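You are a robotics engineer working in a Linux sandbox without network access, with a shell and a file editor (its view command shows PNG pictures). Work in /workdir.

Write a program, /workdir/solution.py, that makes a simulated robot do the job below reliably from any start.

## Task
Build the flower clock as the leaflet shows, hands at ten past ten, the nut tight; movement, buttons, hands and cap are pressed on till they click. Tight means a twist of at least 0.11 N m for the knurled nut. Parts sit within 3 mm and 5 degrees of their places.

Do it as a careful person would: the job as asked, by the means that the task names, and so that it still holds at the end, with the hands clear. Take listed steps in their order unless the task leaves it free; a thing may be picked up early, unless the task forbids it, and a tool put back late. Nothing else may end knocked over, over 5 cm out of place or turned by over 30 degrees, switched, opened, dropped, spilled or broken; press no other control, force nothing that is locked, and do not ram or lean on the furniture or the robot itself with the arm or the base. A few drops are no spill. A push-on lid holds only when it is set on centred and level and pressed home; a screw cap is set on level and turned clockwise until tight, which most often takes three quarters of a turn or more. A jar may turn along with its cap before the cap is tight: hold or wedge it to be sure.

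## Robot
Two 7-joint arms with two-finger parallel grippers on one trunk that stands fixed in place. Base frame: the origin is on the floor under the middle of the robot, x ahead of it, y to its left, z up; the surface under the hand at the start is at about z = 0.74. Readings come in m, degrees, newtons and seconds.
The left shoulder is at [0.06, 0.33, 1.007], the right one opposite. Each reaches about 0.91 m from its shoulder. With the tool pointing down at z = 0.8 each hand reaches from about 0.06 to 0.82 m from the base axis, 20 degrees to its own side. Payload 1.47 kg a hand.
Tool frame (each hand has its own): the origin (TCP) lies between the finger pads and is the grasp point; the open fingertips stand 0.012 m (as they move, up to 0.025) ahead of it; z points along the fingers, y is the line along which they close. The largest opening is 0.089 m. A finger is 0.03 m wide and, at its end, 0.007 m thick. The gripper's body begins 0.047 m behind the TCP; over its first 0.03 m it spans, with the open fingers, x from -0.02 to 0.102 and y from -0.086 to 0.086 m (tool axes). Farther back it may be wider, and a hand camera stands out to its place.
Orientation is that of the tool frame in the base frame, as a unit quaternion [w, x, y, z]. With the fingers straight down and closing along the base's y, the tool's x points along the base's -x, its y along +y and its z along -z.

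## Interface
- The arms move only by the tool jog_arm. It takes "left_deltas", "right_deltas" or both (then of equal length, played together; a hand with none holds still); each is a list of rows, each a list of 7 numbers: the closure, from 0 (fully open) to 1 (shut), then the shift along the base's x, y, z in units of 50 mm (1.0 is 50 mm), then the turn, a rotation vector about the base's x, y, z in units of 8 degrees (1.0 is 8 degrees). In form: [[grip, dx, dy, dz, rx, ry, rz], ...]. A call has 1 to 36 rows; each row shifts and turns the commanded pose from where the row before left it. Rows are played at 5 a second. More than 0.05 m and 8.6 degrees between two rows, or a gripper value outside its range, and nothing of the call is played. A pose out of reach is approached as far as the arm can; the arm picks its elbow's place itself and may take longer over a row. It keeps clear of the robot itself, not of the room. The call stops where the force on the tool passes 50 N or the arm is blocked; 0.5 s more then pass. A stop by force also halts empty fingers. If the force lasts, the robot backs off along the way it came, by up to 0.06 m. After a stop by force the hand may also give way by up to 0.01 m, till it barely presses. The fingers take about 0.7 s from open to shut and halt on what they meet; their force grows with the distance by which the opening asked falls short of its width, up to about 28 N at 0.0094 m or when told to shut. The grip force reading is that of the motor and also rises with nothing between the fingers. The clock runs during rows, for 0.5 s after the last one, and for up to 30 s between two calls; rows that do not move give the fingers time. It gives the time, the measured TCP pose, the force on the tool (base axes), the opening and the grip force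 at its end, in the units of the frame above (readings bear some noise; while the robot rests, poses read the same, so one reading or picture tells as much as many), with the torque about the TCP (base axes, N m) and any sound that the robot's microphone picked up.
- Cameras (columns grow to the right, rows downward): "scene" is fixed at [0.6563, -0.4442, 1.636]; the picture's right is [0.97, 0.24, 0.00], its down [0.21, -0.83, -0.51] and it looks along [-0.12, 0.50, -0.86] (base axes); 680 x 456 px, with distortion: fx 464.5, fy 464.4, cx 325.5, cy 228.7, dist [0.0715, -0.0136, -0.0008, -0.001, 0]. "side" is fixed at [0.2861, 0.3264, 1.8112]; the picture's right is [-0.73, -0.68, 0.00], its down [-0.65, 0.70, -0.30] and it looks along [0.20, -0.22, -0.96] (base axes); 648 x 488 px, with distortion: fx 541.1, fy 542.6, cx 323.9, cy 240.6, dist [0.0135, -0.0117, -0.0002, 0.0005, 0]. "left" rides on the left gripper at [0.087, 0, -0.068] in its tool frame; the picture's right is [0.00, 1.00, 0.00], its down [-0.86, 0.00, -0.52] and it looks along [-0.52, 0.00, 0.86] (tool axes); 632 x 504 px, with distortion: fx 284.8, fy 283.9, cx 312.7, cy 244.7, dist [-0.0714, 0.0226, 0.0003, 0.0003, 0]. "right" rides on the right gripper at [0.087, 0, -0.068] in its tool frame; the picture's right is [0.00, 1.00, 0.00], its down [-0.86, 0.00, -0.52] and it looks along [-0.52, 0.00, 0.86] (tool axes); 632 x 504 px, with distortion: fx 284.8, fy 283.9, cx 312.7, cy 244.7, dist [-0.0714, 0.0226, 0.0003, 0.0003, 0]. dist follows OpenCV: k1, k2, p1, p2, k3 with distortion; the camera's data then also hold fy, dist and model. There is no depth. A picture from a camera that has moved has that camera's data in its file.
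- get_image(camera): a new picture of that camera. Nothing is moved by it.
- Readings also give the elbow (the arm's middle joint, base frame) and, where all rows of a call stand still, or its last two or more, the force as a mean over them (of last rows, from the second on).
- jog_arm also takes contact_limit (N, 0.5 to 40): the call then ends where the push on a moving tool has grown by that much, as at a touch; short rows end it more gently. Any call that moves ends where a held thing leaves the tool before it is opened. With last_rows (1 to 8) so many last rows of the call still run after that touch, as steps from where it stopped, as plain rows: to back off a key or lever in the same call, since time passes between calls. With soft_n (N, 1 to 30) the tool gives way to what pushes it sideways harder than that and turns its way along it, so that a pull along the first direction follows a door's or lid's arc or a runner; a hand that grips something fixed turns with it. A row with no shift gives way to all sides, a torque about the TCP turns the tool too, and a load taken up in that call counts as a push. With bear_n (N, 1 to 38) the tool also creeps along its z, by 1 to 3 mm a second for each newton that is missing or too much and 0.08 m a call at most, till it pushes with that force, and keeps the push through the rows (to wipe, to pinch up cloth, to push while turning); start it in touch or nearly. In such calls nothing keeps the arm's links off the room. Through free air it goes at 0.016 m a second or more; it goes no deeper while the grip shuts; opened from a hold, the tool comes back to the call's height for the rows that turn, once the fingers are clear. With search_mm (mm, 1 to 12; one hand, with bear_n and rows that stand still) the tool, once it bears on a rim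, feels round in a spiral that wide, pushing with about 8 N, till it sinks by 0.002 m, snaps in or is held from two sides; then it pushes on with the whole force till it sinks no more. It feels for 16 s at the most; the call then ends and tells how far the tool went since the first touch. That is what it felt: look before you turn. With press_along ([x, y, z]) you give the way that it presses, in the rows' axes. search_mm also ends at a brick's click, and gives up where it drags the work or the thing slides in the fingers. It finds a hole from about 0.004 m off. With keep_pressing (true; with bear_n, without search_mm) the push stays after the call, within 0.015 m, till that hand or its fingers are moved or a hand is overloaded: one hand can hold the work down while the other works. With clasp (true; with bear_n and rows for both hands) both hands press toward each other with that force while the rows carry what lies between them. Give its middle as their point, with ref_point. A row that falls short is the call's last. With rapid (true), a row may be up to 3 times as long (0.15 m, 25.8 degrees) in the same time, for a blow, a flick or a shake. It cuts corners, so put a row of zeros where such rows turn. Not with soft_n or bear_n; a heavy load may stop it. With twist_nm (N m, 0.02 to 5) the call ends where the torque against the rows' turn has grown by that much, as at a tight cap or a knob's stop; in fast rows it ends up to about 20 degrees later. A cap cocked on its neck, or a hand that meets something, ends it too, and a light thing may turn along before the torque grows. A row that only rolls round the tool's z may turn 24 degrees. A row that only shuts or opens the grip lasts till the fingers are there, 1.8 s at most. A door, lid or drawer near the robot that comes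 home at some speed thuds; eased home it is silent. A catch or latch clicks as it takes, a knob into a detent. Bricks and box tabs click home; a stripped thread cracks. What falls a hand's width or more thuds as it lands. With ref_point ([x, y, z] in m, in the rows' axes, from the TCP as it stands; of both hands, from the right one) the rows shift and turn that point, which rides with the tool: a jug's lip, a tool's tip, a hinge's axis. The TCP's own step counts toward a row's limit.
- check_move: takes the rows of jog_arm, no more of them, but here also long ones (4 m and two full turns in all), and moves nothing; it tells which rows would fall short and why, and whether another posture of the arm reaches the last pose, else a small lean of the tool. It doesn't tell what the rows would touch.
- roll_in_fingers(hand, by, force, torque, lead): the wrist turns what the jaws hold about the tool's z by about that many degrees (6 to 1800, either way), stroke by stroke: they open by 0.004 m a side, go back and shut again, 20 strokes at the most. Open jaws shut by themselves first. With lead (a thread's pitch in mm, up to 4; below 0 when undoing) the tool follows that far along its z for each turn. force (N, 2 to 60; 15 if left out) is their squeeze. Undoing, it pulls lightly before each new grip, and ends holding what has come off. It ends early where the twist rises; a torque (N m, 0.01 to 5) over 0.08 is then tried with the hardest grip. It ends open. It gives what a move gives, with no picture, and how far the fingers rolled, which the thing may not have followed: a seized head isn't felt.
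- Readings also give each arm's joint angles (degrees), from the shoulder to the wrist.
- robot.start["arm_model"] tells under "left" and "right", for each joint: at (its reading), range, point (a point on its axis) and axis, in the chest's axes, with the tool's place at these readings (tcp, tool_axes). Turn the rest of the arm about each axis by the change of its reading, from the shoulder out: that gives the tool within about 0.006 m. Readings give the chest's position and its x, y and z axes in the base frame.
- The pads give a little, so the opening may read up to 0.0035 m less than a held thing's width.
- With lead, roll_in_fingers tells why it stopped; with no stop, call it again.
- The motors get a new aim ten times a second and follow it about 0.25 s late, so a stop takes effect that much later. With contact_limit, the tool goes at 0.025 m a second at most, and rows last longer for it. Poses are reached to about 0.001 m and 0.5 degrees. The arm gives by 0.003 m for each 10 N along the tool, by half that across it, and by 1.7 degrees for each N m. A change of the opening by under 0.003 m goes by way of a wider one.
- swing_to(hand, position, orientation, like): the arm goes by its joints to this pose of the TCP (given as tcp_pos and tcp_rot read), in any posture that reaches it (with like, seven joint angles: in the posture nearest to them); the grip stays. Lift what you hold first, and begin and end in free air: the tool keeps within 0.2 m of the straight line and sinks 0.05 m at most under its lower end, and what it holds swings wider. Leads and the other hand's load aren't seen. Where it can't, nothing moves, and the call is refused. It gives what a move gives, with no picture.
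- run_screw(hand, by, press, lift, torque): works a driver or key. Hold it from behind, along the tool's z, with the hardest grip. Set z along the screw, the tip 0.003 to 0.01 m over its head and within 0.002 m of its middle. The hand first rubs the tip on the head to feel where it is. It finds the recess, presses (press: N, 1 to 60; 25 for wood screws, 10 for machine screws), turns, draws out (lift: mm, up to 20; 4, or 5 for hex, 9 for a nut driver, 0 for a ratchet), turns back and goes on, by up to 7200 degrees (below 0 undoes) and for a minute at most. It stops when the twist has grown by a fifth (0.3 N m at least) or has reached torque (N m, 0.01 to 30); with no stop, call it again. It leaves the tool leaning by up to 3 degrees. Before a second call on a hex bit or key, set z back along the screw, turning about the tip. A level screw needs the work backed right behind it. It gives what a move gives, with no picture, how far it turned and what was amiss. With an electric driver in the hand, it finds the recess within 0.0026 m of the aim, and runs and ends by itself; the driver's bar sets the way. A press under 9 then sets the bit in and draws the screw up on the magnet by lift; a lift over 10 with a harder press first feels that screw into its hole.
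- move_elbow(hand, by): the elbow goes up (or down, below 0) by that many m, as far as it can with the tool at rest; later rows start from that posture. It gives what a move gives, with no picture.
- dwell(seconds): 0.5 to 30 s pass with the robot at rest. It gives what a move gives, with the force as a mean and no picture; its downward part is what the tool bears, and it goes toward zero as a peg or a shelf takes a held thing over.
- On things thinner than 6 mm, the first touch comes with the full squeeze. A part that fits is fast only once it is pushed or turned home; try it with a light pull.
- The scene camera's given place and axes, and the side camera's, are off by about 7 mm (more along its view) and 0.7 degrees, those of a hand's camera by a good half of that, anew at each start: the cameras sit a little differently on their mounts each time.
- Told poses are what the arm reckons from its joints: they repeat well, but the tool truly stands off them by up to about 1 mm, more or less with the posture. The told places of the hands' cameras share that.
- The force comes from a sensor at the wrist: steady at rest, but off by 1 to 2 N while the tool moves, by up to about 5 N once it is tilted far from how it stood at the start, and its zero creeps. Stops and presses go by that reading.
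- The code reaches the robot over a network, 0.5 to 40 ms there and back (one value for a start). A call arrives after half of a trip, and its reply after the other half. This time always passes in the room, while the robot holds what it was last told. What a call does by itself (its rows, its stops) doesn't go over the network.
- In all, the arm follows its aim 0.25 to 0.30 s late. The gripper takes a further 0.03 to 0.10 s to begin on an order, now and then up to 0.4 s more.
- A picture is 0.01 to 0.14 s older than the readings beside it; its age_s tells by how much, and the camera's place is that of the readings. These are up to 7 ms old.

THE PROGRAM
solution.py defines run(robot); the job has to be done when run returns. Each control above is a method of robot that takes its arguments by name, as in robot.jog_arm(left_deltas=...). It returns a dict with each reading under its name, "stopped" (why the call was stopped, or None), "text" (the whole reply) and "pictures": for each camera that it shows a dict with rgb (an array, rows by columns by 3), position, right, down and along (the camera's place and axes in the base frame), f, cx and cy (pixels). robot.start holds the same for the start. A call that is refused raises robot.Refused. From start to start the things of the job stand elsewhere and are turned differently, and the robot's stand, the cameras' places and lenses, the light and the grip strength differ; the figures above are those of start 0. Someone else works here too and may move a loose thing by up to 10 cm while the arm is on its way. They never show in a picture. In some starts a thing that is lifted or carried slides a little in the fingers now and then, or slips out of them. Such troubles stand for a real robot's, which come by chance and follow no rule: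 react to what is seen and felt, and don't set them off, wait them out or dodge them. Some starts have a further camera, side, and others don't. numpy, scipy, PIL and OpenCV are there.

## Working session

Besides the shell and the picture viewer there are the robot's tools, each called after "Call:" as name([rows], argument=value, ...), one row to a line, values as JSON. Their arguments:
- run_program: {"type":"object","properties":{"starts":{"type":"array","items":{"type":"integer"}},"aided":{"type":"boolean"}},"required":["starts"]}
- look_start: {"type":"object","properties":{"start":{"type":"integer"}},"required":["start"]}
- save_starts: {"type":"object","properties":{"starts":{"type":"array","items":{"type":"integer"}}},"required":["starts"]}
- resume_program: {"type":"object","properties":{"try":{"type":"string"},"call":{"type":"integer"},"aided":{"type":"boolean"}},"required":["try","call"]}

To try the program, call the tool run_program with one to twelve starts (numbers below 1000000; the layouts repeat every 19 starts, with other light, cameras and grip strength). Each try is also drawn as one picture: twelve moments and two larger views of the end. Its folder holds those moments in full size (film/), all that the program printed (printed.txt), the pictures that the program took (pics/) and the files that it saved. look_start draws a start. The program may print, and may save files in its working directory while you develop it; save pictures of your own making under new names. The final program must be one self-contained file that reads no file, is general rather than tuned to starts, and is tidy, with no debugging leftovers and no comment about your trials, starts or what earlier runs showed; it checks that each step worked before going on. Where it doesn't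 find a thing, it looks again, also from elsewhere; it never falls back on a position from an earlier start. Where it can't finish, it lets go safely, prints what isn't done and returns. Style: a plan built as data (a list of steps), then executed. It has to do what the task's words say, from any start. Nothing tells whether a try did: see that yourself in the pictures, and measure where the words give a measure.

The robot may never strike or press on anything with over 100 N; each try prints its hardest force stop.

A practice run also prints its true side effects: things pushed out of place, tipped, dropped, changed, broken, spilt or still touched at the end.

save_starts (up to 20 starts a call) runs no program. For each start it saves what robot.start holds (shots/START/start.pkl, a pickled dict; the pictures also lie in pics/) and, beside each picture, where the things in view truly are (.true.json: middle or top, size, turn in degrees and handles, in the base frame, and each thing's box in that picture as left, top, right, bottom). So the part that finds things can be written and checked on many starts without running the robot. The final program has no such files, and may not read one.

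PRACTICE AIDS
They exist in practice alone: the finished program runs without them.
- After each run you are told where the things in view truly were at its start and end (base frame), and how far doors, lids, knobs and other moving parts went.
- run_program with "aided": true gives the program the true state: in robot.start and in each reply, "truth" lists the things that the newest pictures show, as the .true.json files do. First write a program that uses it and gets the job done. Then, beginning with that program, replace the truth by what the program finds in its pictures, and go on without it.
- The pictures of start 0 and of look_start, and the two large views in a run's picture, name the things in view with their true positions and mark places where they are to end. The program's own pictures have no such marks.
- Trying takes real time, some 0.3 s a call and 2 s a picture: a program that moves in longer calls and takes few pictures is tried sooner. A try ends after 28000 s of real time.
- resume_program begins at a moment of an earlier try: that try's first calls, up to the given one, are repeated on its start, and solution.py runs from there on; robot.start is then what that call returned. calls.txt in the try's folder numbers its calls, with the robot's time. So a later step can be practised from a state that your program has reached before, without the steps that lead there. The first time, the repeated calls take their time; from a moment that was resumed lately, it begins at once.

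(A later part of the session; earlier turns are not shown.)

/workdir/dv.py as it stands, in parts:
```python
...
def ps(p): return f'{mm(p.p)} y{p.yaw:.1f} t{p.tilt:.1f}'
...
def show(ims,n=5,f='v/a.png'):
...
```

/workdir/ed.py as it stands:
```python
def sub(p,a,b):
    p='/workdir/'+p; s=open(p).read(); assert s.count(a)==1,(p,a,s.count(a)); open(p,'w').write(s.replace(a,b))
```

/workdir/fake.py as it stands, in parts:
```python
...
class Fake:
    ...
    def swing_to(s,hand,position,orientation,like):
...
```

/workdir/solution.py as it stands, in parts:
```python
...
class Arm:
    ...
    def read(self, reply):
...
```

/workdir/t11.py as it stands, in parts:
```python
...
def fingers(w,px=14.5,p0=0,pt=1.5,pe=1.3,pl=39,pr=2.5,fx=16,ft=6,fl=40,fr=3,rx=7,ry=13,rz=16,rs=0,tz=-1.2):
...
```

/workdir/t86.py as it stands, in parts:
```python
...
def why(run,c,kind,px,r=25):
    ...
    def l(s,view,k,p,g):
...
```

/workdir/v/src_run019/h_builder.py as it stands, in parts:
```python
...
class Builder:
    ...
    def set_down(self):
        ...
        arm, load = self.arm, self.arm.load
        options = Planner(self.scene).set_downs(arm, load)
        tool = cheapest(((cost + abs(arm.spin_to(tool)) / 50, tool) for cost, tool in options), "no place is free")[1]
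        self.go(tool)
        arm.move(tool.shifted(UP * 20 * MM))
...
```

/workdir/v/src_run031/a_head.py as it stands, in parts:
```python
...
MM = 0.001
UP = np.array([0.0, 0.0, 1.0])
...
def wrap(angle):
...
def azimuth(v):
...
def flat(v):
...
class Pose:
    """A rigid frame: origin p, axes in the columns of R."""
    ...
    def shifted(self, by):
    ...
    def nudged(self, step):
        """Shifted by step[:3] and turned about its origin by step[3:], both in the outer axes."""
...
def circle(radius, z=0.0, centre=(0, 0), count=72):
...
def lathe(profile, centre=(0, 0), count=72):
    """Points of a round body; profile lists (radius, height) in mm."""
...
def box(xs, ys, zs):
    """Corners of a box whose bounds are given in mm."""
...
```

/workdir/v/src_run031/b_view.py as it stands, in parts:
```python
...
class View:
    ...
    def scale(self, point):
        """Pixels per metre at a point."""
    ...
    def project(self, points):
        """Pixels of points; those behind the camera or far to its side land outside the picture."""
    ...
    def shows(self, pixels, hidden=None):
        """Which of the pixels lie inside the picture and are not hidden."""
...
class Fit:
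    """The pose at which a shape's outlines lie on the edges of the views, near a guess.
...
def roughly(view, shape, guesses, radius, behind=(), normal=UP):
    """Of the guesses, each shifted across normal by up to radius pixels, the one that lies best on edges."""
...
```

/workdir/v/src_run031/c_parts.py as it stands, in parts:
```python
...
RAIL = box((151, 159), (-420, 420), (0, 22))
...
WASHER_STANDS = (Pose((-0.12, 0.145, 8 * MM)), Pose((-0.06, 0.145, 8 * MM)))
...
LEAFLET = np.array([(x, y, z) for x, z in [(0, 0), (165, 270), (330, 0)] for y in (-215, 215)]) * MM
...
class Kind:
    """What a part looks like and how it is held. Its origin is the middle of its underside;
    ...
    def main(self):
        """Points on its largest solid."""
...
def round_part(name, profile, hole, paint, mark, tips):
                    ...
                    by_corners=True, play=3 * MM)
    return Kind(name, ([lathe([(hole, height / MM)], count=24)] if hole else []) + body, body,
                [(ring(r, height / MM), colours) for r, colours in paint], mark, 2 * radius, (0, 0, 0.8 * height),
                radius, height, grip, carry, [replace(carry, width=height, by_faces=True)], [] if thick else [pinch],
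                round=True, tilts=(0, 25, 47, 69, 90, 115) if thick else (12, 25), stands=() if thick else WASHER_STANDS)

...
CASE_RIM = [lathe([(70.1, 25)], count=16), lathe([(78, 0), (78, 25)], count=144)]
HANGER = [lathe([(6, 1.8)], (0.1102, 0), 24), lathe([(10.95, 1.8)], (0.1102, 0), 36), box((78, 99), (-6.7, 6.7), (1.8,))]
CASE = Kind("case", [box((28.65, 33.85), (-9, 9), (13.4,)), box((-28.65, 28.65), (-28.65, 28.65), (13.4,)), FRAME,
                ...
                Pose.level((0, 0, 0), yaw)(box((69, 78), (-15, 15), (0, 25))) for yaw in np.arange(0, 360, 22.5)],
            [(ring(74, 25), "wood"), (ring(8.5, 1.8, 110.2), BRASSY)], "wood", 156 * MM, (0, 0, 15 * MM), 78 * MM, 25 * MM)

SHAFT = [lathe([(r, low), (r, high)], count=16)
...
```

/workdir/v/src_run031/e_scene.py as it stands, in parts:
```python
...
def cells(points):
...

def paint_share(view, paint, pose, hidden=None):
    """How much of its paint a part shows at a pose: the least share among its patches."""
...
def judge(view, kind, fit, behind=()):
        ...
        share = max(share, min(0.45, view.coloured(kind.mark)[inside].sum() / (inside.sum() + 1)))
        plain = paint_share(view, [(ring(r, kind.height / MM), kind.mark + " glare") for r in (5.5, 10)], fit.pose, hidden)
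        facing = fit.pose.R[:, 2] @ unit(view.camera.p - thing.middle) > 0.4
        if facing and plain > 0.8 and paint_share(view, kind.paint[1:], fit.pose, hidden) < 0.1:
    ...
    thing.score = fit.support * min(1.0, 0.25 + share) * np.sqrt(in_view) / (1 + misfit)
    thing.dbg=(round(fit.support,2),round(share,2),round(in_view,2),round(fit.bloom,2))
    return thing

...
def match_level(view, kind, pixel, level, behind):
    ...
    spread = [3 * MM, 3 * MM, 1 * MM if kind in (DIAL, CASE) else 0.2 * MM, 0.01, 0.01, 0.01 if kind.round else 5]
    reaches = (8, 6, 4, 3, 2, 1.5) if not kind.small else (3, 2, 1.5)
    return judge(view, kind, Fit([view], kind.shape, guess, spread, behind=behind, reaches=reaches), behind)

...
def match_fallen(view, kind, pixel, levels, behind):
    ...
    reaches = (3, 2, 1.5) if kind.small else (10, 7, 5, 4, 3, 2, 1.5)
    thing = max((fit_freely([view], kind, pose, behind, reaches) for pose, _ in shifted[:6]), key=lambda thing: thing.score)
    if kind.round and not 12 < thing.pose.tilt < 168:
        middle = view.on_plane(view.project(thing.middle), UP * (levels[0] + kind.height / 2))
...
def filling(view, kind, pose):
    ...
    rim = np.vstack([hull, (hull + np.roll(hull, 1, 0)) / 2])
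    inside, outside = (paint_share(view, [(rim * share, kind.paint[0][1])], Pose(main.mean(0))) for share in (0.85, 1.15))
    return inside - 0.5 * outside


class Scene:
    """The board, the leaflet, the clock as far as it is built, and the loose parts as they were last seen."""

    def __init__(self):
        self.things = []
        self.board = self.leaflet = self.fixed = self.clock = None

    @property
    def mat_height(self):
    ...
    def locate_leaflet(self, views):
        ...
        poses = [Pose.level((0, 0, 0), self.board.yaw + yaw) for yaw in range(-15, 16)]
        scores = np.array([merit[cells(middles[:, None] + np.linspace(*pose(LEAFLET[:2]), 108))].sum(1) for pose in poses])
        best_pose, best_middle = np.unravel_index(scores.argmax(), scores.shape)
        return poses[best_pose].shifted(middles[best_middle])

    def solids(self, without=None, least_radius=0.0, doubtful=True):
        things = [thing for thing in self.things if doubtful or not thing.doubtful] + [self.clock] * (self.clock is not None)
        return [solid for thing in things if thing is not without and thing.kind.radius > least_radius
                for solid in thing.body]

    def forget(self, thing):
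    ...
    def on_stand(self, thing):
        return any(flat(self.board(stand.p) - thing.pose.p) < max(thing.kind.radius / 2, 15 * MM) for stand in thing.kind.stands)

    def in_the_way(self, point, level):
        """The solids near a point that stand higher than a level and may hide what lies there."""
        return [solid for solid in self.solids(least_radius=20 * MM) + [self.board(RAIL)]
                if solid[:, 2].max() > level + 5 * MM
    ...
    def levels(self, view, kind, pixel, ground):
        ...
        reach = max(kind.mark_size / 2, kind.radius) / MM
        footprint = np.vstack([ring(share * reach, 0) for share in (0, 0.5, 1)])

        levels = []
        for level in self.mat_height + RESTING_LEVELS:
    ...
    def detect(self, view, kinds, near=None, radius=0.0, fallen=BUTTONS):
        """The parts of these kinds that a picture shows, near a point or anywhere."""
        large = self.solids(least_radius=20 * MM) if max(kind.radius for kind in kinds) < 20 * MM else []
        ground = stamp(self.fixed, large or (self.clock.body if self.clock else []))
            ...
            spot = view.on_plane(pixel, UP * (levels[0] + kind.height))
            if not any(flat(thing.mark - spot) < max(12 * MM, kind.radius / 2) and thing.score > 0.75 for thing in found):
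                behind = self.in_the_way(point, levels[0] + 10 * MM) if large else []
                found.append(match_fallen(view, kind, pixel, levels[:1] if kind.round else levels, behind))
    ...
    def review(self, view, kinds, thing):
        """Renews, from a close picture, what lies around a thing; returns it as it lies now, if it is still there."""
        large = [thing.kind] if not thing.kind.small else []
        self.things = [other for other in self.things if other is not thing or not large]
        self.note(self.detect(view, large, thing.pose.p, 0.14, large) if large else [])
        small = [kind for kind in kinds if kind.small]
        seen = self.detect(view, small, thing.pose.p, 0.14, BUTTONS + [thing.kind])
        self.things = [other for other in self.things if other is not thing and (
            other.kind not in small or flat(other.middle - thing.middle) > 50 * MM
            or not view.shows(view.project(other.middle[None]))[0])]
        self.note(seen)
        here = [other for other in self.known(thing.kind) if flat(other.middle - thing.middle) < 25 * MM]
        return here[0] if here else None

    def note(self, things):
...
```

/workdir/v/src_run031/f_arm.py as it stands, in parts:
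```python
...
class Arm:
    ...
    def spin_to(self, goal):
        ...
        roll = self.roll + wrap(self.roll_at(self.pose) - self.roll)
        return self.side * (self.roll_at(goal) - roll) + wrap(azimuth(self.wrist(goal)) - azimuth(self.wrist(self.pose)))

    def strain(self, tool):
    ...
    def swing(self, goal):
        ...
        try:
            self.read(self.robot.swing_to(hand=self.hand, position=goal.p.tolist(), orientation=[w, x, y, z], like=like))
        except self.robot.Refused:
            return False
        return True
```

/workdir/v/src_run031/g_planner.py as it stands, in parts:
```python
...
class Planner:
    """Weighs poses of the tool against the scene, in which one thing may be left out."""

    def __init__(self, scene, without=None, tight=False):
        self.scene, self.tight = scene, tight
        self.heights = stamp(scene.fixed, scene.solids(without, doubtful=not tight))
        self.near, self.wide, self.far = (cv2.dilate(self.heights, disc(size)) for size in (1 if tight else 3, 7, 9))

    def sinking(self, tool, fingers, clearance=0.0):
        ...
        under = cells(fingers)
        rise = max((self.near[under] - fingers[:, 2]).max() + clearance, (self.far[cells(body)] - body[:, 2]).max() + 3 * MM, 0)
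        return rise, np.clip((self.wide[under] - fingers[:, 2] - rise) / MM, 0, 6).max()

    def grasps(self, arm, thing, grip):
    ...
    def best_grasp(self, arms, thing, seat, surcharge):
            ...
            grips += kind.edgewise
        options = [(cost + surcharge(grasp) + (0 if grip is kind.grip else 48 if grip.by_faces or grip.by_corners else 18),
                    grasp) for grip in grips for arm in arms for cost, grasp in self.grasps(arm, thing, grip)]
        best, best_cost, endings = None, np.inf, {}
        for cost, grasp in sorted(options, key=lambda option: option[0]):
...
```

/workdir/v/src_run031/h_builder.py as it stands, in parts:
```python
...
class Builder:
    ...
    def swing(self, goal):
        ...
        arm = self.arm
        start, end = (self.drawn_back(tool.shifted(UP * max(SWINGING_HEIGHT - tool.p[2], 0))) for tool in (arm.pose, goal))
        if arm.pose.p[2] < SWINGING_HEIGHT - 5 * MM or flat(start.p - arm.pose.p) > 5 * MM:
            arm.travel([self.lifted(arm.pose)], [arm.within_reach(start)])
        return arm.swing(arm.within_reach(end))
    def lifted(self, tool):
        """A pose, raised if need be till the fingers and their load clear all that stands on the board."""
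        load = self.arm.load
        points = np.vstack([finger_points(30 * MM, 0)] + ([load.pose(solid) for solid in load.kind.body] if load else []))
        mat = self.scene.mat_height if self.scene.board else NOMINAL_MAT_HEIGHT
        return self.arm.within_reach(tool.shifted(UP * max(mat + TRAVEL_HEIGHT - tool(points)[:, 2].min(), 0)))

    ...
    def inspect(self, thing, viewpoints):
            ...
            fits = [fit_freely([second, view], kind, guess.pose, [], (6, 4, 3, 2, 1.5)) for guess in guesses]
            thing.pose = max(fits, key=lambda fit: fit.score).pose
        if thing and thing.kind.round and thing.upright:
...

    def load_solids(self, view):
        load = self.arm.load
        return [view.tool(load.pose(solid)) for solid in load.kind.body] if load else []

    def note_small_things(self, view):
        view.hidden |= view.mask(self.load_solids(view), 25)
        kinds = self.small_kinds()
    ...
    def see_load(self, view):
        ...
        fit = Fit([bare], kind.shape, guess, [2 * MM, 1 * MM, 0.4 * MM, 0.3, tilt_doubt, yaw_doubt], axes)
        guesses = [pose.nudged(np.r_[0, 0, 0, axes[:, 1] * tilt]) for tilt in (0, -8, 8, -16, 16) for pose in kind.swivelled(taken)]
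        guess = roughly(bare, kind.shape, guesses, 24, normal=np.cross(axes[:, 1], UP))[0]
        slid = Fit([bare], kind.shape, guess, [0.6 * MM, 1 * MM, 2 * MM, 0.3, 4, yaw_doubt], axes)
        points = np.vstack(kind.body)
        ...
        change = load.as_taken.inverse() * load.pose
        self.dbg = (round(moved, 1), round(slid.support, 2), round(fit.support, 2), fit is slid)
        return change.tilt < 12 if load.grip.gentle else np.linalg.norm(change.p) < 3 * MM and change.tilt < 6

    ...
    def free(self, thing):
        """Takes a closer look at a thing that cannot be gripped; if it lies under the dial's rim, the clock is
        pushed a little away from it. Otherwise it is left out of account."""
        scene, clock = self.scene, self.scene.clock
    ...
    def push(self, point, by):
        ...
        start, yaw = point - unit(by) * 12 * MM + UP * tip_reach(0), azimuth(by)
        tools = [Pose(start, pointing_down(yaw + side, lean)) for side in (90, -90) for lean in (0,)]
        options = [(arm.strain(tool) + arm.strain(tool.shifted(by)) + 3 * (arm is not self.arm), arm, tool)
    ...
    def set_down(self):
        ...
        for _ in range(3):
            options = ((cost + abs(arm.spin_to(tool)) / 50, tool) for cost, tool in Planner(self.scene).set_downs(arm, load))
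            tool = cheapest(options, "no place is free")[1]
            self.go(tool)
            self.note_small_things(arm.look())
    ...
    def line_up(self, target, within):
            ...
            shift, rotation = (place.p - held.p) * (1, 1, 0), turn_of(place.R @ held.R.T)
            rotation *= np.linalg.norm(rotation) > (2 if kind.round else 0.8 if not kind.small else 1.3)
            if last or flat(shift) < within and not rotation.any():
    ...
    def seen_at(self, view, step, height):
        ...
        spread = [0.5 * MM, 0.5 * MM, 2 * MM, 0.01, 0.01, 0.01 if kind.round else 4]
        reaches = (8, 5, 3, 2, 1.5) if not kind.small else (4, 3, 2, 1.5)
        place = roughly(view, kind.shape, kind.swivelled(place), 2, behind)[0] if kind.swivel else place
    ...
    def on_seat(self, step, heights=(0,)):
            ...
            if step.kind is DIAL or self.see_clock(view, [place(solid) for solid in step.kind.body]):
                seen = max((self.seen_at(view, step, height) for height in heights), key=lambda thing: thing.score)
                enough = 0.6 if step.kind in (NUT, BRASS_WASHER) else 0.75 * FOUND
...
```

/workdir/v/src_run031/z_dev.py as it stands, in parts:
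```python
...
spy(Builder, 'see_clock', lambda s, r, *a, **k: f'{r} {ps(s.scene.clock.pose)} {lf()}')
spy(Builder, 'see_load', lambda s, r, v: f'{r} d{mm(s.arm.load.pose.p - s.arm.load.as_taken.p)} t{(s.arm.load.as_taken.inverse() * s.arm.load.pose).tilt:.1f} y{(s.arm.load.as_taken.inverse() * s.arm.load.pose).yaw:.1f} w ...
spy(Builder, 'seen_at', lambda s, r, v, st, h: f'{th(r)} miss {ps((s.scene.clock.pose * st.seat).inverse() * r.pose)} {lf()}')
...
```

```bash
cd /workdir && cat t86.py; grep -B1 -E "inspect [0-9].*None" runs/031_start*/log.txt | grep -E "get_image|None" | cut -c1-150
```

```text
from dv import *
import lab
def why(run,c,kind,px,r=25):
    b,v=look(run,c); sc=b.scene; print(run,c)
    ml,mf,lv=lab.match_level,lab.match_fallen,Scene.levels
    near=lambda p: np.hypot(p[0]-px[0],p[1]-px[1])<r
    def a(view,k,p,level,behind):
        t=ml(view,k,p,level,behind)
        if near(p): print('   level',round(level,4),len(behind),ps(t.pose),round(t.score,2),getattr(t,'dbg',None))
        return t
    def f(view,k,p,levels,behind):
        t=mf(view,k,p,levels,behind)
        if near(p): print('   fallen',np.round(levels,4),len(behind),ps(t.pose),round(t.score,2),getattr(t,'dbg',None))
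        return t
    def l(s,view,k,p,g):
        x=lv(s,view,k,p,g)
        if near(p): print('   spot',p,np.round(x,4))
        return x
    lab.match_level,lab.match_fallen,Scene.levels=a,f,l
    t0=time.time(); th=sc.detect(v,[kind],fallen=[kind]); lab.match_level,lab.match_fallen,Scene.levels=ml,mf,lv
    print('  ->',[(ps(t.pose),round(t.score,2)) for t in th],round(time.time()-t0,1),'s clock z',sc.clock.pose.p[2].round(4),sc.clock.pose.tilt.__round__(2),'mat',sc.mat_height.round(4))
if __name__=='__main__':
  for x in [('028_start38',152,NUT,(394,203)),('028_start38',154,NUT,(205,296)),('028_start40',595,NUT,(396,203)),('028_start40',597,NUT,(205,303)),('028_start39',609,CAP,(281,88)),('028_start39',611,CAP,(238,306)),('028_start43',740,CAP,(342,182)),('028_start43',742,CAP,(274,250))]: why(*x)
runs/031_start56/log.txt-64 l take.inspect.look_from.look get_image #19
runs/031_start56/log.txt:   inspect 3.5s: dial (600.6 319.4 779.5) y35.1 t0.0 s1.00 -> None
runs/031_start61/log.txt-25 r take.inspect.look_from.look get_image #9
runs/031_start61/log.txt:   inspect 1.3s: movement (670.8 -83.3 749.1) y-164.4 t0.0 s0.91 -> None
runs/031_start61/log.txt-30 r take.inspect.look_from.look get_image #11
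runs/031_start61/log.txt:   inspect 1.3s: movement (672.0 -84.8 749.0) y-164.4 t0.0 s0.94 -> None
runs/031_start61/log.txt-34 r take.inspect.look_from.look get_image #13
runs/031_start61/log.txt:   inspect 1.1s: movement (670.9 -84.4 749.0) y-164.3 t0.0 s0.91 -> None
runs/031_start61/log.txt-133 l take.inspect.look_from.look get_image #44
runs/031_start61/log.txt:   inspect 3.3s: dial (600.9 371.5 779.3) y35.1 t0.0 s1.00 -> None
runs/031_start64/log.txt-68 l take.inspect.look_from.look get_image #20
runs/031_start64/log.txt:   inspect 0.3s: dial (602.5 321.5 779.7) y35.1 t0.0 s1.00 -> None
runs/031_start68/log.txt-25 r take.inspect.look_from.look get_image #9
runs/031_start68/log.txt:   inspect 2.1s: movement (886.2 -275.6 740.0) y127.7 t0.0 s0.85 -> None
```

```bash
cd /workdir && cat > t91.py <<'EOF'
from t86 import *
ims=[]
for run,c,k in [('031_start56',64,DIAL),('031_start61',25,MOVEMENT),('031_start61',133,DIAL),('031_start64',68,DIAL),('031_start68',25,MOVEMENT),('030_start51',[int(l.split()[0]) for l in open('runs/030_start51/log.txt') if 'inspect.look_from.look get' in l and int(l.split()[0])>154][0],DIAL)]:
    b,v=look(run,c); t=b.scene.known(k)[0]; px=v.project(t.mark); why(run,c,k,px,40)
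    im=v.rgb.copy(); im[v.hidden>0]=im[v.hidden>0]//2+np.uint8([60,0,60]); cv2.circle(im,tuple(px.astype(int)),12,(0,255,255),1); ims.append(cv2.resize(im,(440,350)))
show(ims,3)
EOF
python t91.py
```

```text
031_start56 64
   spot (np.float64(302.5), np.float64(4.0)) [0.78]
   level 0.7794 0 (600.7 318.9 779.4) y35.0 t0.0 0.44 (0.99, 0.2, 1.0, np.float64(-0.02))
   fallen [0.75 0.76 0.77] 0 (600.6 319.0 779.4) y35.0 t0.3 0.4 (0.99, 0.2, 1.0, np.float64(-0.03))
  -> [] 3.1 s clock z 0.7492 0.17 mat 0.7489
031_start61 25
  -> [] 0.0 s clock z 0.7491 0.0 mat 0.749
031_start61 133
   spot (np.float64(250.5), np.float64(11.0)) [0.78]
   level 0.7795 0 (600.9 371.3 779.6) y35.0 t0.0 0.45 (0.99, 0.2, 1.0, np.float64(-0.04))
   fallen [0.75 0.76 0.77] 0 (600.9 371.3 779.6) y35.0 t0.0 0.4 (0.99, 0.2, 1.0, np.float64(-0.04))
  -> [] 2.5 s clock z 0.7493 0.12 mat 0.749
031_start64 68
  -> [] 0.0 s clock z 0.7494 0.21 mat 0.749
031_start68 25
   spot (np.float64(273.5), np.float64(366.5)) [0.74]
   level 0.74 0 (854.0 -217.3 740.0) y-71.7 t0.0 0.25 (0.25, np.float64(0.94), 1.0, np.float64(-0.16))
   fallen [0.74] 0 (853.7 -214.4 755.1) y-68.3 t142.9 0.34 (0.38, np.float64(1.0), 1.0, np.float64(-0.05))
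  -> [] 0.8 s clock z 0.7494 0.0 mat 0.749
030_start51 160
  -> [] 0.0 s clock z 0.749 0.23 mat 0.7485
```

View /workdir/v/a.png

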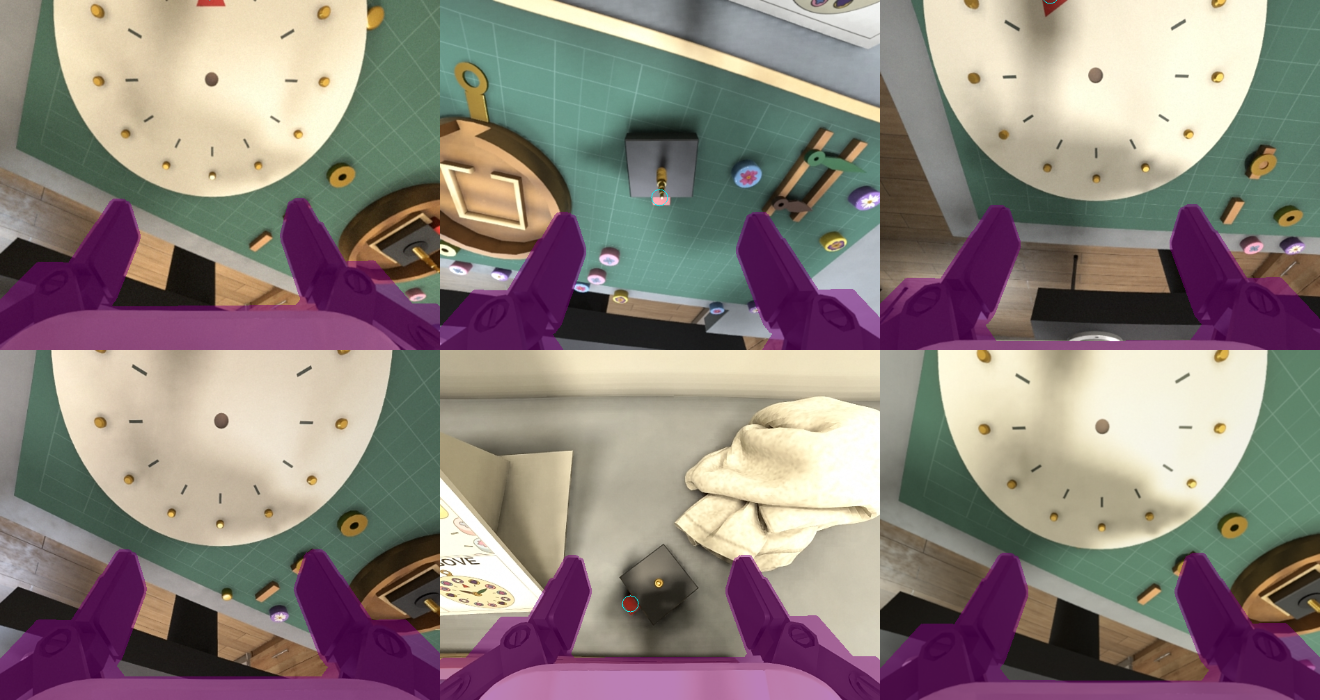

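```bash
cd /workdir && cat src/b_view.py
```

```text
# ---------------------------------------------------------------- pictures

MAT_RGB = np.array([85.0, 115.0, 99.0])
COLOURS = {  # ranges of hue, saturation and value, in a picture scaled so that the mat has MAT_RGB
    "mat": (138, 168, 0.16, 0.5, 0.1, 9), "dark": (0, 360, 0, 0.16, 0, 0.44), "red": (-10, 11, 0.4, 1, 0.25, 9),
    "wood": (22, 34, 0.3, 0.65, 0.2, 9), "brass": (35, 52, 0.42, 1, 0.15, 9), "yellow": (39, 66, 0.28, 1, 0.2, 9),
    "purple": (252, 295, 0.13, 1, 0.15, 9), "pink": (322, 358, 0.12, 0.4, 0.35, 9), "blue": (192, 230, 0.15, 1, 0.2, 9),
    "brown": (6, 23, 0.14, 0.45, 0.15, 0.65), "green": (100, 136, 0.16, 0.6, 0.15, 0.7),
    "cream": (20, 80, 0.055, 0.25, 0.45, 9), "glare": (0, 360, 0, 0.4, 0.9, 9), "white": (0, 360, 0, 0.17, 0.55, 9),
    "pansy": (-70, 33, 0.18, 0.55, 0.2, 9), "slate": (195, 320, 0.04, 0.25, 0.25, 9), "rose": (300, 348, 0.2, 1, 0.2, 9),
    "umber": (-40, 70, 0, 0.38, 0, 0.33), "chestnut": (10, 26, 0.3, 0.62, 0.05, 0.34), "grey": (0, 360, 0, 0.17, 0, 9),
}


class View:
    """One picture with the pose of its camera, and a mask of what is hidden in it."""

    def __init__(self, picture, correction=Pose()):
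        self.rgb = np.ascontiguousarray(picture["rgb"])
        u, _, vt = np.linalg.svd(np.array([picture["right"], picture["down"], picture["along"]]).T)
        self.told = Pose(picture["position"], u @ vt)
        self.camera = self.told * correction
        self.focal = np.array([picture["f"], picture.get("fy", picture["f"])])
        self.centre = np.array([picture["cx"], picture["cy"]])
        self.distortion = np.array(picture.get("dist", np.zeros(5)), float)
        self.smooth = cv2.GaussianBlur(self.rgb.astype(np.float32), (0, 0), 0.7)
        self.hidden = np.zeros(self.rgb.shape[:2], np.uint8)
        self.colour_masks = {}

    @cached_property
    def hsv(self):
        hue, saturation, value = cv2.split(cv2.cvtColor(self.smooth[::4, ::4] / 255, cv2.COLOR_RGB2HSV))
        mat = self.smooth[::4, ::4][(abs(hue - 147) < 33) & (saturation > 0.17) & (value > 0.15)]
        gain = MAT_RGB / np.median(mat, axis=0) if len(mat) > 150 else 1.0
        return cv2.cvtColor((self.smooth * gain / 255).astype(np.float32), cv2.COLOR_RGB2HSV)

    @cached_property
    def gradient(self):
        shade = np.log(self.smooth + 25)
        return np.dstack([cv2.Sobel(shade, cv2.CV_32F, dx, 1 - dx) / 8 for dx in (1, 0)])

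    def coloured(self, names):
        """A mask of the pixels that have one of the colours, given as words."""
        if names not in self.colour_masks:
            mask = ((self.smooth.min(2) > 235) & ("glare" in names)).astype(np.uint8)
            for name in names.split():
                low, high = np.array(COLOURS[name][::2], float), np.array(COLOURS[name][1::2], float)
                mask |= cv2.inRange(self.hsv, low, high) | cv2.inRange(self.hsv, low + (360, 0, 0), high + (360, 0, 0))
            self.colour_masks[names] = mask & 1
        return self.colour_masks[names]

    def scale(self, point):
        """Pixels per metre at a point."""
        return self.focal[0] / max((point - self.camera.p) @ self.camera.R[:, 2], 0.02)

    def project(self, points):
        """Pixels of points; those behind the camera or far to its side land outside the picture."""
        q = (np.asarray(points, float) - self.camera.p) @ self.camera.R
        depth = np.maximum(q[..., 2], 1e-3)
        x, y = q[..., 0] / depth, q[..., 1] / depth
        k1, k2, p1, p2, k3 = self.distortion
        r = np.minimum(x * x + y * y, 3.0)
        bent = [x * k + 2 * p1 * x * y + p2 * (r + 2 * x * x), y * k + p1 * (r + 2 * y * y) + 2 * p2 * x * y]
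        return np.clip(np.stack(bent, -1), -20, 20) * self.focal + self.centre

    def on_plane(self, pixel, point, normal=UP):
        """Where a pixel's ray meets the plane through a point."""
        plain = (np.array(pixel, float).reshape(1, 1, 2) - self.centre) / self.focal
        ray = self.camera.R @ np.append(cv2.undistortPoints(plain, np.eye(3), self.distortion), 1.0)
        return self.camera.p + ray * ((point - self.camera.p) @ normal) / (ray @ normal)

    def shows(self, pixels, hidden=None):
        """Which of the pixels lie inside the picture and are not hidden."""
        hidden = self.hidden if hidden is None else hidden
        column, row = np.moveaxis(np.round(pixels).astype(int), -1, 0)
        inside = (column > 3) & (row > 3) & (column < hidden.shape[1] - 4) & (row < hidden.shape[0] - 4)
        return inside & (hidden[row * inside, column * inside] == 0)

    def cover(self, mask, solid, margin):
        """Marks in mask what a convex solid hides, widened by margin pixels."""
        hull = cv2.convexHull(np.round(self.project(solid) * 8).astype(np.int32))
        cv2.fillConvexPoly(mask, hull, 1, shift=3)
        cv2.polylines(mask, [hull], True, 1, 2 * margin + 1, shift=3)

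    def mask(self, solids, margin=0):
        mask = np.zeros_like(self.hidden)
        for solid in solids:
            self.cover(mask, solid, margin)
        return mask

    def outline(self, solids, behind=()):
        """Points on the outlines of convex solids (listed from front to back) that are not hidden
        behind other solids, their pixels, and the outward normals there."""
        hidden = self.hidden | self.mask(behind, 2)
        found = [(np.zeros((0, 3)), np.zeros((0, 2)), np.zeros((0, 2)))]
        for solid in solids:
            q = (solid - self.camera.p) @ self.camera.R
            if q[:, 2].min() < 0.02:
                continue
            plain = (q[:, :2] / q[:, 2:] * self.focal).astype(np.float32)
            a = cv2.convexHull(plain, returnPoints=False).ravel()
            b = np.roll(a, -1)
            lengths = np.maximum(np.linalg.norm(plain[b] - plain[a], axis=1), 1e-6)
            ends = np.cumsum(lengths)
            count = int(np.clip(ends[-1] / 2, 8, 300))
            along = (np.arange(count) + 0.5) * ends[-1] / count
            k = np.minimum(np.searchsorted(ends, along), len(a) - 1)
            side = solid[b[k]] - solid[a[k]]
            points = solid[b[k]] - side * ((ends[k] - along) / lengths[k])[:, None]
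            pixels = self.project(points)
            tangents = self.project(points + 0.01 * side) - pixels
            normals = tangents[:, ::-1] * [1, -1] / np.maximum(np.linalg.norm(tangents, axis=1), 1e-9)[:, None]
            seen = self.shows(pixels, hidden)
            found.append((points[seen], pixels[seen], normals[seen]))
            self.cover(hidden, solid, 1)
        return [np.vstack(column) for column in zip(*found)]

    def edges(self, pixels, normals, reach):
        """Along each normal: the distance to the likeliest edge, its contrast, and whether it gets brighter."""
        t = np.arange(-reach - 1.5, reach + 1.6, 0.5)
        profile = sample(self.smooth, pixels[:, None] + normals[:, None] * t[:, None], cv2.INTER_CUBIC)
        change = profile[:, 2:] - profile[:, :-2]
        slope, t = np.linalg.norm(change, axis=2), t[1:-1]
        peak = (slope[:, 1:-1] >= slope[:, :-2]) & (slope[:, 1:-1] >= slope[:, 2:])
        merit = peak * np.sqrt(slope[:, 1:-1]) * np.exp(-(t[1:-1] / reach) ** 2)
        i, k = np.arange(len(pixels)), merit.argmax(1) + 1
        before, top, after = slope[i, k - 1], slope[i, k], slope[i, k + 1]
        distance = t[k] + np.clip(0.25 * (before - after) / np.minimum(before - 2 * top + after, -1e-6), -0.5, 0.5)
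        return distance, top * (merit.max(1) > 0), np.sign(change[i, k].sum(1))

    def best_shift(self, pixels, normals, radius):
        """The shift of an outline, up to radius pixels, that lays most of it on edges; and how much (0 to 1)."""
        every = slice(None, None, 1 + len(pixels) // 160)
        pixels, normals = pixels[every], normals[every].astype(np.float32)
        steps = np.arange(-radius, radius + 1)
        shifts = np.stack(np.meshgrid(steps, steps), -1).reshape(-1, 2)
        moved = np.clip(np.round(pixels).astype(int) + shifts[:, None], 0, np.array(self.hidden.shape[::-1]) - 1)
        g = self.gradient[moved[..., 1], moved[..., 0]]
        across = np.linalg.norm(g[..., :3] * normals[:, :1] + g[..., 3:] * normals[:, 1:], axis=2)
        along = np.linalg.norm(g[..., :3] * normals[:, 1:] - g[..., 3:] * normals[:, :1], axis=2)
        excess = np.maximum(across - 1.5 * along, 0)
        score = (excess / (excess + 0.06)).mean(1)
        best = np.argmax(score * (1 - 0.1 * (shifts ** 2).sum(1) / max(radius, 1) ** 2))
        return shifts[best], float(score[best])


def sample(image, pixels, how=cv2.INTER_LINEAR):
    pixels = np.asarray(pixels, np.float32)
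    return cv2.remap(image, pixels[..., 0], pixels[..., 1], how, borderMode=cv2.BORDER_REPLICATE)


class Fit:
    """The pose at which a shape's outlines lie on the edges of the views, near a guess.

    spread gives the guess's doubt: three lengths and three angles along the given axes.
    support is the share of the visible outline that found an edge, count its number of points.
    """

    def __init__(self, views, shape, guess, spread, axes=np.eye(3), behind=(), reaches=(4, 3, 2, 2, 1.5)):
        scale = np.zeros((7, 7))
        scale[:3, :3], scale[3:6, 3:6], scale[6, 6] = axes * spread[:3], axes * spread[3:], 0.3
        state = np.zeros(7)
        self.pose, self.support, self.count, self.bloom = guess, 0.0, 0, 0.0
        for reach in reaches:
            rows, misses, weights = self.measure(views, [self.pose(solid) for solid in shape], behind, reach)
            if len(misses) < 8:
                self.support = 0.0
                return
            slope = rows @ scale
            misses = misses + slope[:, :6] @ state[:6]
            for _ in range(5):
                w = weights / (1 + ((misses - slope @ state) / (0.25 * reach)) ** 2) / 0.6 ** 2
                normal = slope.T @ (slope * w[:, None]) + np.eye(7)
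                state = np.linalg.solve(normal, slope.T @ (w * misses))
            self.pose = guess.nudged((scale @ state)[:6])
            self.support = float(np.mean((np.abs(misses - slope @ state) < 0.8) & (weights > 0.2)))
            self.count, self.bloom = len(misses), state[6] * scale[6, 6]

    def measure(self, views, solids, behind, reach):
        """For each outline point: how a shift, a turn and the bloom of bright areas move it across
        the outline, how far the edge lies from it, and how much that edge counts."""
        rows, misses, weights = [np.zeros((0, 7))], [np.zeros(0)], [np.zeros(0)]
        for view in views:
            points, pixels, normals = view.outline(solids, behind)
            if len(points) == 0:
                continue
            distance, contrast, brighter = view.edges(pixels, normals, reach)
            shift = np.stack([((view.project(points + 1e-5 * e) - pixels) * normals).sum(1) / 1e-5
                              for e in np.eye(3)], 1)
            rows.append(np.c_[shift, np.radians(np.cross(points - self.pose.p, shift)), -brighter])
            misses.append(distance)
            weights.append(np.clip((contrast - 2) / 12, 0, 1))
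        return np.vstack(rows), np.concatenate(misses), np.concatenate(weights)


def roughly(view, shape, guesses, radius, behind=(), normal=UP):
    """Of the guesses, each shifted across normal by up to radius pixels, the one that lies best on edges."""
    best, best_score = guesses[0], 0.0
    for guess in guesses:
        points, pixels, normals = view.outline([guess(solid) for solid in shape], behind)
        if len(points) < 8:
            continue
        shift, score = view.best_shift(pixels, normals, radius)
        if score > best_score:
            middle = points.mean(0)
            moved = view.on_plane(view.project(middle) + shift, middle, normal)
            best, best_score = guess.shifted(moved - middle), score
    return best, best_score
```

```bash
cd /workdir && grep -l Traceback runs/0{19,2[0-9],3[0-9]}_*/printed.txt; awk 'length>120{print FILENAME":"FNR": "length}' src/[a-i]_*.py | tr '\n' ' '; echo; grep -n " $" src/[a-i]_*.py; python -m pyflakes solution.py 2>&1 | head; python - <<'EOF'
import re,ast,glob
src=''.join(open(f).read() for f in sorted(glob.glob('src/[a-y]_*.py')))
t=ast.parse(src); names=[]
for n in ast.walk(t):
    if isinstance(n,(ast.FunctionDef,ast.ClassDef)): names.append(n.name)
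    if isinstance(n,ast.Name) and isinstance(n.ctx,ast.Store) and n.id.isupper(): names.append(n.id)
    if isinstance(n,ast.Attribute) and isinstance(n.ctx,ast.Store): names.append(n.attr)
print([n for n in set(names) if len(re.findall(r'\b'+n+r'\b',src))<2])
print([c for c in re.findall(r'"(\w+)": \(',src) if len(re.findall(r'\b'+c+r'\b',src))<2])
EOF
```

```text
src/b_view.py:12: 121 src/c_parts.py:122: 121 src/c_parts.py:156: 121 src/c_parts.py:161: 123 src/e_scene.py:101: 123 src/e_scene.py:172: 124 src/e_scene.py:185: 122 src/e_scene.py:232: 123 src/e_scene.py:237: 125 src/e_scene.py:248: 129 src/e_scene.py:315: 122 src/f_arm.py:176: 121 src/f_arm.py:218: 121 src/g_planner.py:41: 128 src/g_planner.py:135: 123 src/h_builder.py:51: 123 src/h_builder.py:59: 122 src/h_builder.py:230: 132 src/h_builder.py:348: 125 
src/c_parts.py:169:                Grip(8 * MM, all_round(23 * MM), 5 * MM, 0.0, 2 * MM, 16.2 * MM, LEANS, OFFSETS), 
python3.13: No module named pyflakes
['run', '__post_init__', '__mul__', '__call__']
[]
```

```bash
cd /workdir && cat > /tmp/e.py <<'EOF'
from ed import sub
B,C,E,F,G,H,I,Z=['src/'+n+'.py' for n in 'b_view c_parts e_scene f_arm g_planner h_builder i_plan z_dev'.split()]
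import re
t=open(B).read(); a=t.index('    "mat": (138'); b=t.index('}\n',a)
items=re.findall(r'"\w+": \([^)]*\)',t[a:b]); t=t[:a]+''.join('    '+', '.join(items[i:i+2])+',\n' for i in range(0,len(items),2))+t[b:]; open(B,'w').write(t)
sub(C,'''    return Kind(name, ([lathe([(hole, height / MM)], count=24)] if hole else []) + body, body,
                [(ring(r, height / MM), colours) for r, colours in paint], mark, 2 * radius, (0, 0, 0.8 * height),
                radius, height, grip, carry, [replace(carry, width=height, by_faces=True)], [] if thick else [pinch],
                round=True, tilts=(0, 25, 47, 69, 90, 115) if thick else (12, 25), stands=() if thick else WASHER_STANDS)''',
'''    kind = Kind(name, ([lathe([(hole, height / MM)], count=24)] if hole else []) + body, body,
                [(ring(r, height / MM), colours) for r, colours in paint], mark, 2 * radius, (0, 0, 0.8 * height),
                radius, height, grip, carry, [replace(carry, width=height, by_faces=True)],
                round=True, tilts=(0, 25, 47, 69, 90, 115))
    return kind if thick else replace(kind, flatwise=[pinch], tilts=(12, 25), stands=WASHER_STANDS)''')
sub(C,'''HANGER = [lathe([(6, 1.8)], (0.1102, 0), 24), lathe([(10.95, 1.8)], (0.1102, 0), 36), box((78, 99), (-6.7, 6.7), (1.8,))]''',
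'''HANGER = [lathe([(6, 1.8)], (110.2 * MM, 0), 24), lathe([(10.95, 1.8)], (110.2 * MM, 0), 36),
          box((78, 99), (-6.7, 6.7), (1.8,))]''')
sub(C,'''            [(ring(74, 25), "wood"), (ring(8.5, 1.8, 110.2), BRASSY)], "wood", 156 * MM, (0, 0, 15 * MM), 78 * MM, 25 * MM)''',
'''            [(ring(74, 25), "wood"), (ring(8.5, 1.8, 110.2), BRASSY)], "wood", 156 * MM, (0, 0, 15 * MM),
            78 * MM, 25 * MM)''')
sub(C,"LEANS, OFFSETS), \n","LEANS, OFFSETS),\n")
sub(E,'''        plain = paint_share(view, [(ring(r, kind.height / MM), kind.mark + " glare") for r in (5.5, 10)], fit.pose, hidden)
''','''        underside = [(ring(r, kind.height / MM), kind.mark + " glare") for r in (5.5, 10)]
        plain = paint_share(view, underside, fit.pose, hidden)
''')
sub(E,"    thing.dbg=(round(fit.support,2),round(share,2),round(in_view,2),round(fit.bloom,2))\n","")
sub(E,"    reaches = (8, 6, 4, 3, 2, 1.5) if not kind.small else (3, 2, 1.5)\n","    reaches = (3, 2, 1.5) if kind.small else (8, 6, 4, 3, 2, 1.5)\n")
sub(E,'''    thing = max((fit_freely([view], kind, pose, behind, reaches) for pose, _ in shifted[:6]), key=lambda thing: thing.score)
''','''    thing = best_of(fit_freely([view], kind, pose, behind, reaches) for pose, _ in shifted[:6])
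''')
sub(E,'''def paint_share(view, paint''','''def best_of(things):
    return max(things, key=lambda thing: thing.score)


def paint_share(view, paint''')
sub(E,'''    inside, outside = (paint_share(view, [(rim * share, kind.paint[0][1])], Pose(main.mean(0))) for share in (0.85, 1.15))
    return inside - 0.5 * outside
''','''    inside, outside = (paint_share(view, [(rim * share, kind.paint[0][1])], Pose(main.mean(0)))
                       for share in (0.85, 1.15))
    return inside - 0.5 * outside


def match_edges(view, thing):
    """A large thing as its edges alone show it about where it was; its mark may be out of the picture."""
    shape, tilt_doubt = thing.kind.shape_in([view], thing.pose), 3 if thing.pose.tilt > 2 else 0.01
    guess = roughly(view, shape, [thing.pose], 12)[0]
    fit = Fit([view], shape, guess, [3 * MM, 3 * MM, 1 * MM, tilt_doubt, tilt_doubt, 3], reaches=(8, 6, 4, 3, 2, 1.5))
    return Thing(thing.kind, fit.pose, fit.support * (fit.count > 100), view.scale(fit.pose.p))
''')
sub(E,'''        scores = np.array([merit[cells(middles[:, None] + np.linspace(*pose(LEAFLET[:2]), 108))].sum(1) for pose in poses])
''','''        edges = [np.linspace(*pose(LEAFLET[:2]), 108) for pose in poses]
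        scores = np.array([merit[cells(middles[:, None] + edge)].sum(1) for edge in edges])
''')
sub(E,'''    def solids(self, without=None, least_radius=0.0, doubtful=True):
        things = [thing for thing in self.things if doubtful or not thing.doubtful] + [self.clock] * (self.clock is not None)
        return [solid for thing in things if thing is not without and thing.kind.radius > least_radius
                for solid in thing.body]
''','''    def solids(self, chosen):
        """The solids of the clock and of those loose things for which chosen holds."""
        things = [thing for thing in self.things if chosen(thing)] + ([self.clock] if self.clock else [])
        return [solid for thing in things for solid in thing.body]

    def large_solids(self):
        return self.solids(lambda thing: not thing.kind.small)
''')
sub(E,'''        return any(flat(self.board(stand.p) - thing.pose.p) < max(thing.kind.radius / 2, 15 * MM) for stand in thing.kind.stands)
''','''        slack = max(thing.kind.radius / 2, 15 * MM)
        return any(flat(self.board(stand.p) - thing.pose.p) < slack for stand in thing.kind.stands)
''')
sub(E,"self.solids(least_radius=20 * MM) + [self.board(RAIL)]","self.large_solids() + [self.board(RAIL)]")
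sub(E,"self.solids(least_radius=20 * MM) if max(kind.radius for kind in kinds) < 20 * MM else []","self.large_solids() if all(kind.small for kind in kinds) else []")
sub(E,"for share in (0, 0.5, 1)])\n\n        levels","for share in (0, 0.5, 1)])\n        levels")
sub(E,'''            if not any(flat(thing.mark - spot) < max(12 * MM, kind.radius / 2) and thing.score > 0.75 for thing in found):
''','''            clear = [thing for thing in found if thing.score > 0.75]
            if all(flat(thing.mark - spot) >= max(12 * MM, kind.radius / 2) for thing in clear):
''')
sub(E,'''        large = [thing.kind] if not thing.kind.small else []
        self.things = [other for other in self.things if other is not thing or not large]
        self.note(self.detect(view, large, thing.pose.p, 0.14, large) if large else [])
        small = [kind for kind in kinds if kind.small]
        seen = self.detect(view, small, thing.pose.p, 0.14, BUTTONS + [thing.kind])
        self.things = [other for other in self.things if other is not thing and (
            other.kind not in small or flat(other.middle - thing.middle) > 50 * MM
            or not view.shows(view.project(other.middle[None]))[0])]
        self.note(seen)
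        here = [other for other in self.known(thing.kind) if flat(other.middle - thing.middle) < 25 * MM]
        return here[0] if here else None
''','''        def still_there():
            here = [other for other in self.known(thing.kind) if flat(other.middle - thing.middle) < 25 * MM]
            return here[0] if here else None

        if not thing.kind.small:
            self.forget(thing)
            self.note(self.detect(view, [thing.kind], thing.pose.p, 0.14, [thing.kind]))
            if not still_there():
                self.note(match for match in [match_edges(view, thing)] if match.score > 0.75)
        seen = self.detect(view, kinds, thing.pose.p, 0.14, BUTTONS + [thing.kind])
        self.things = [other for other in self.things if other is not thing and (
            other.kind not in kinds or flat(other.middle - thing.middle) > 50 * MM
            or not view.shows(view.project(other.middle[None]))[0])]
        self.note(seen)
        return still_there()
''')
sub(E,'''"""Renews, from a close picture, what lies around a thing; returns it as it lies now, if it is still there."""''',
'''"""Renews, from a close picture, a thing and what lies around it of these small kinds;
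        returns the thing as it lies now, if it is still there."""''')
sub(F,'''        return self.side * (self.roll_at(goal) - roll) + wrap(azimuth(self.wrist(goal)) - azimuth(self.wrist(self.pose)))
''','''        sweep = wrap(azimuth(self.wrist(goal)) - azimuth(self.wrist(self.pose)))
        return self.side * (self.roll_at(goal) - roll) + sweep
''')
sub(F,'''            self.read(self.robot.swing_to(hand=self.hand, position=goal.p.tolist(), orientation=[w, x, y, z], like=like))
        except self.robot.Refused:
            return False
        return True
''','''            reply = self.robot.swing_to(hand=self.hand, position=goal.p.tolist(), orientation=[w, x, y, z], like=like)
        except self.robot.Refused:
            return False
        self.read(reply)
        return True
''')
sub(G,"scene.solids(without, doubtful=not tight))","\n                             scene.solids(lambda thing: thing is not without and not (tight and thing.doubtful)))")
sub(G,'''        self.heights = stamp(scene.fixed, 
                             scene.solids(lambda thing: thing is not without and not (tight and thing.doubtful)))
''','''        solids = scene.solids(lambda thing: thing is not without and not (tight and thing.doubtful))
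        self.heights = stamp(scene.fixed, solids)
''')
sub(G,'''    """Weighs poses of the tool against the scene, in which one thing may be left out."""''',
'''    """Weighs poses of the tool against the scene, in which one thing may be left out.
    A tight planner keeps narrower margins, tries finer steps and disregards doubtful things."""''')
sub(G,'''        rise = max((self.near[under] - fingers[:, 2]).max() + clearance, (self.far[cells(body)] - body[:, 2]).max() + 3 * MM, 0)
''','''        rise = max((self.near[under] - fingers[:, 2]).max() + clearance,
                   (self.far[cells(body)] - body[:, 2]).max() + 3 * MM, 0)
''')
sub(G,'''        options = [(cost + surcharge(grasp) + (0 if grip is kind.grip else 48 if grip.by_faces or grip.by_corners else 18),
                    grasp) for grip in grips for arm in arms for cost, grasp in self.grasps(arm, thing, grip)]
''','''        options = [(cost + surcharge(grasp) + 18 * (grip is not kind.grip) + 30 * (grip.by_faces or grip.by_corners),
                    grasp) for grip in grips for arm in arms for cost, grasp in self.grasps(arm, thing, grip)]
''')
sub(H,'''        start, end = (self.drawn_back(tool.shifted(UP * max(SWINGING_HEIGHT - tool.p[2], 0))) for tool in (arm.pose, goal))
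''','''        start, end = (self.drawn_back(tool.shifted(UP * max(SWINGING_HEIGHT - tool.p[2], 0)))
                      for tool in (arm.pose, goal))
''')
sub(H,'''        load = self.arm.load
        points = np.vstack([finger_points(30 * MM, 0)] + ([load.pose(solid) for solid in load.kind.body] if load else []))
''','''        points = np.vstack([tool(finger_points(30 * MM, 0)), *self.load_solids(tool)])
''')
sub(H,"TRAVEL_HEIGHT - tool(points)[:, 2].min(), 0)","TRAVEL_HEIGHT - points[:, 2].min(), 0)")
sub(H,'''    def load_solids(self, view):
        load = self.arm.load
        return [view.tool(load.pose(solid))''','''    def load_solids(self, tool):
        load = self.arm.load
        return [tool(load.pose(solid))''')
t=open(H).read().replace('self.load_solids(view)','self.load_solids(view.tool)'); open(H,'w').write(t)
sub(H,'''        guesses = [pose.nudged(np.r_[0, 0, 0, axes[:, 1] * tilt]) for tilt in (0, -8, 8, -16, 16) for pose in kind.swivelled(taken)]
''','''        guesses = [pose.nudged(np.r_[0, 0, 0, axes[:, 1] * tilt])
                   for tilt in (0, -8, 8, -16, 16) for pose in kind.swivelled(taken)]
''')
sub(H,"        self.dbg = (round(moved, 1), round(slid.support, 2), round(fit.support, 2), fit is slid)\n","")
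sub(H,'''            options = ((cost + abs(arm.spin_to(tool)) / 50, tool) for cost, tool in Planner(self.scene).set_downs(arm, load))
            tool = cheapest(options, "no place is free")[1]
''','''            options = Planner(self.scene).set_downs(arm, load)
            tool = cheapest(((cost + abs(arm.spin_to(tool)) / 50, tool) for cost, tool in options), "no place is free")[1]
''')
sub(H,'''            tool = cheapest(((cost + abs(arm.spin_to(tool)) / 50, tool) for cost, tool in options), "no place is free")[1]
''','''            options = [(cost + abs(arm.spin_to(tool)) / 50, tool) for cost, tool in options]
            tool = cheapest(options, "no place is free")[1]
''')
sub(H,"pointing_down(yaw + side, lean)) for side in (90, -90) for lean in (0,)]","pointing_down(yaw + side)) for side in (90, -90)]")
sub(H,"(2 if kind.round else 0.8 if not kind.small else 1.3)","(2 if kind.round else 1.3 if kind.small else 0.8)")
sub(H,"(8, 5, 3, 2, 1.5) if not kind.small else (4, 3, 2, 1.5)","(4, 3, 2, 1.5) if kind.small else (8, 5, 3, 2, 1.5)")
sub(H,"max(fits, key=lambda fit: fit.score).pose","best_of(fits).pose")
sub(H,"max((self.seen_at(view, step, height) for height in heights), key=lambda thing: thing.score)","best_of(self.seen_at(view, step, height) for height in heights)")
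sub(H,'''        """Takes a closer look at a thing that cannot be gripped; if it lies under the dial's rim, the clock is
        pushed a little away from it. Otherwise it is left out of account."""''',
'''        """Deals with a thing that cannot be gripped: if it lies under the dial's rim, the clock is pushed
        a little away from it; otherwise it is left out of account till it is seen again."""''')
sub(Z," world {ps(v.tool * s.arm.load.pose)} {[float(x) for x in s.dbg]}'"," world {ps(v.tool * s.arm.load.pose)}'")
EOF
PYTHONPATH=. python /tmp/e.py; awk 'length>120{print FILENAME":"FNR": "length}' src/[a-i]_*.py; cat lab.py | head -20; grep -n "solids(" t*.py fake.py lab.py dv.py | head
```

```text
"""dev helpers on top of the src modules"""
import sys,glob,json,pickle,time,os
sys.path.insert(0,'/workdir')
for _f in sorted(glob.glob('/workdir/src/[a-y]_*.py')): exec(compile(open(_f).read(),_f,'exec'))
from geo import load_cam
from mont import mont
np.set_printoptions(precision=4,suppress=True,linewidth=200)
def fixpose(f): return Pose(f[:3],turn(f[3:]))
def pics14(s): return sorted(x for x in glob.glob(f'/workdir/runs/014_start{s}/pics/*.png') if '/000_' not in x)
def truth(s): 
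    T={}
    for f in glob.glob(f'/workdir/shots/{s}/pics/*.true.json'):
        for t in json.load(open(f))['things']: T[(t['name'],tuple(t['centre']))]=t
    return list(T.values())
def dial_xy(s): return np.array([t for t in truth(s) if 'dial' in t['name']][0]['centre'][:2])
def draw(v,solids,size=500,pad=10,behind=(),box=None):
    P,uv,n=v.outline(solids,behind)
    if len(uv)==0: return np.zeros((50,50,3),np.uint8)
    lo=np.maximum(uv.min(0)-pad,0).astype(int); hi=np.minimum(uv.max(0)+pad,v.rgb.shape[1::-1]).astype(int)
    if box is not None: lo,hi=np.array(box[:2]),np.array(box[2:])
t85.py:6:    large=sc.solids(least_radius=20*MM); small=[s for s in large if np.ptp(s,axis=0)[:2].max()<60*MM]
```

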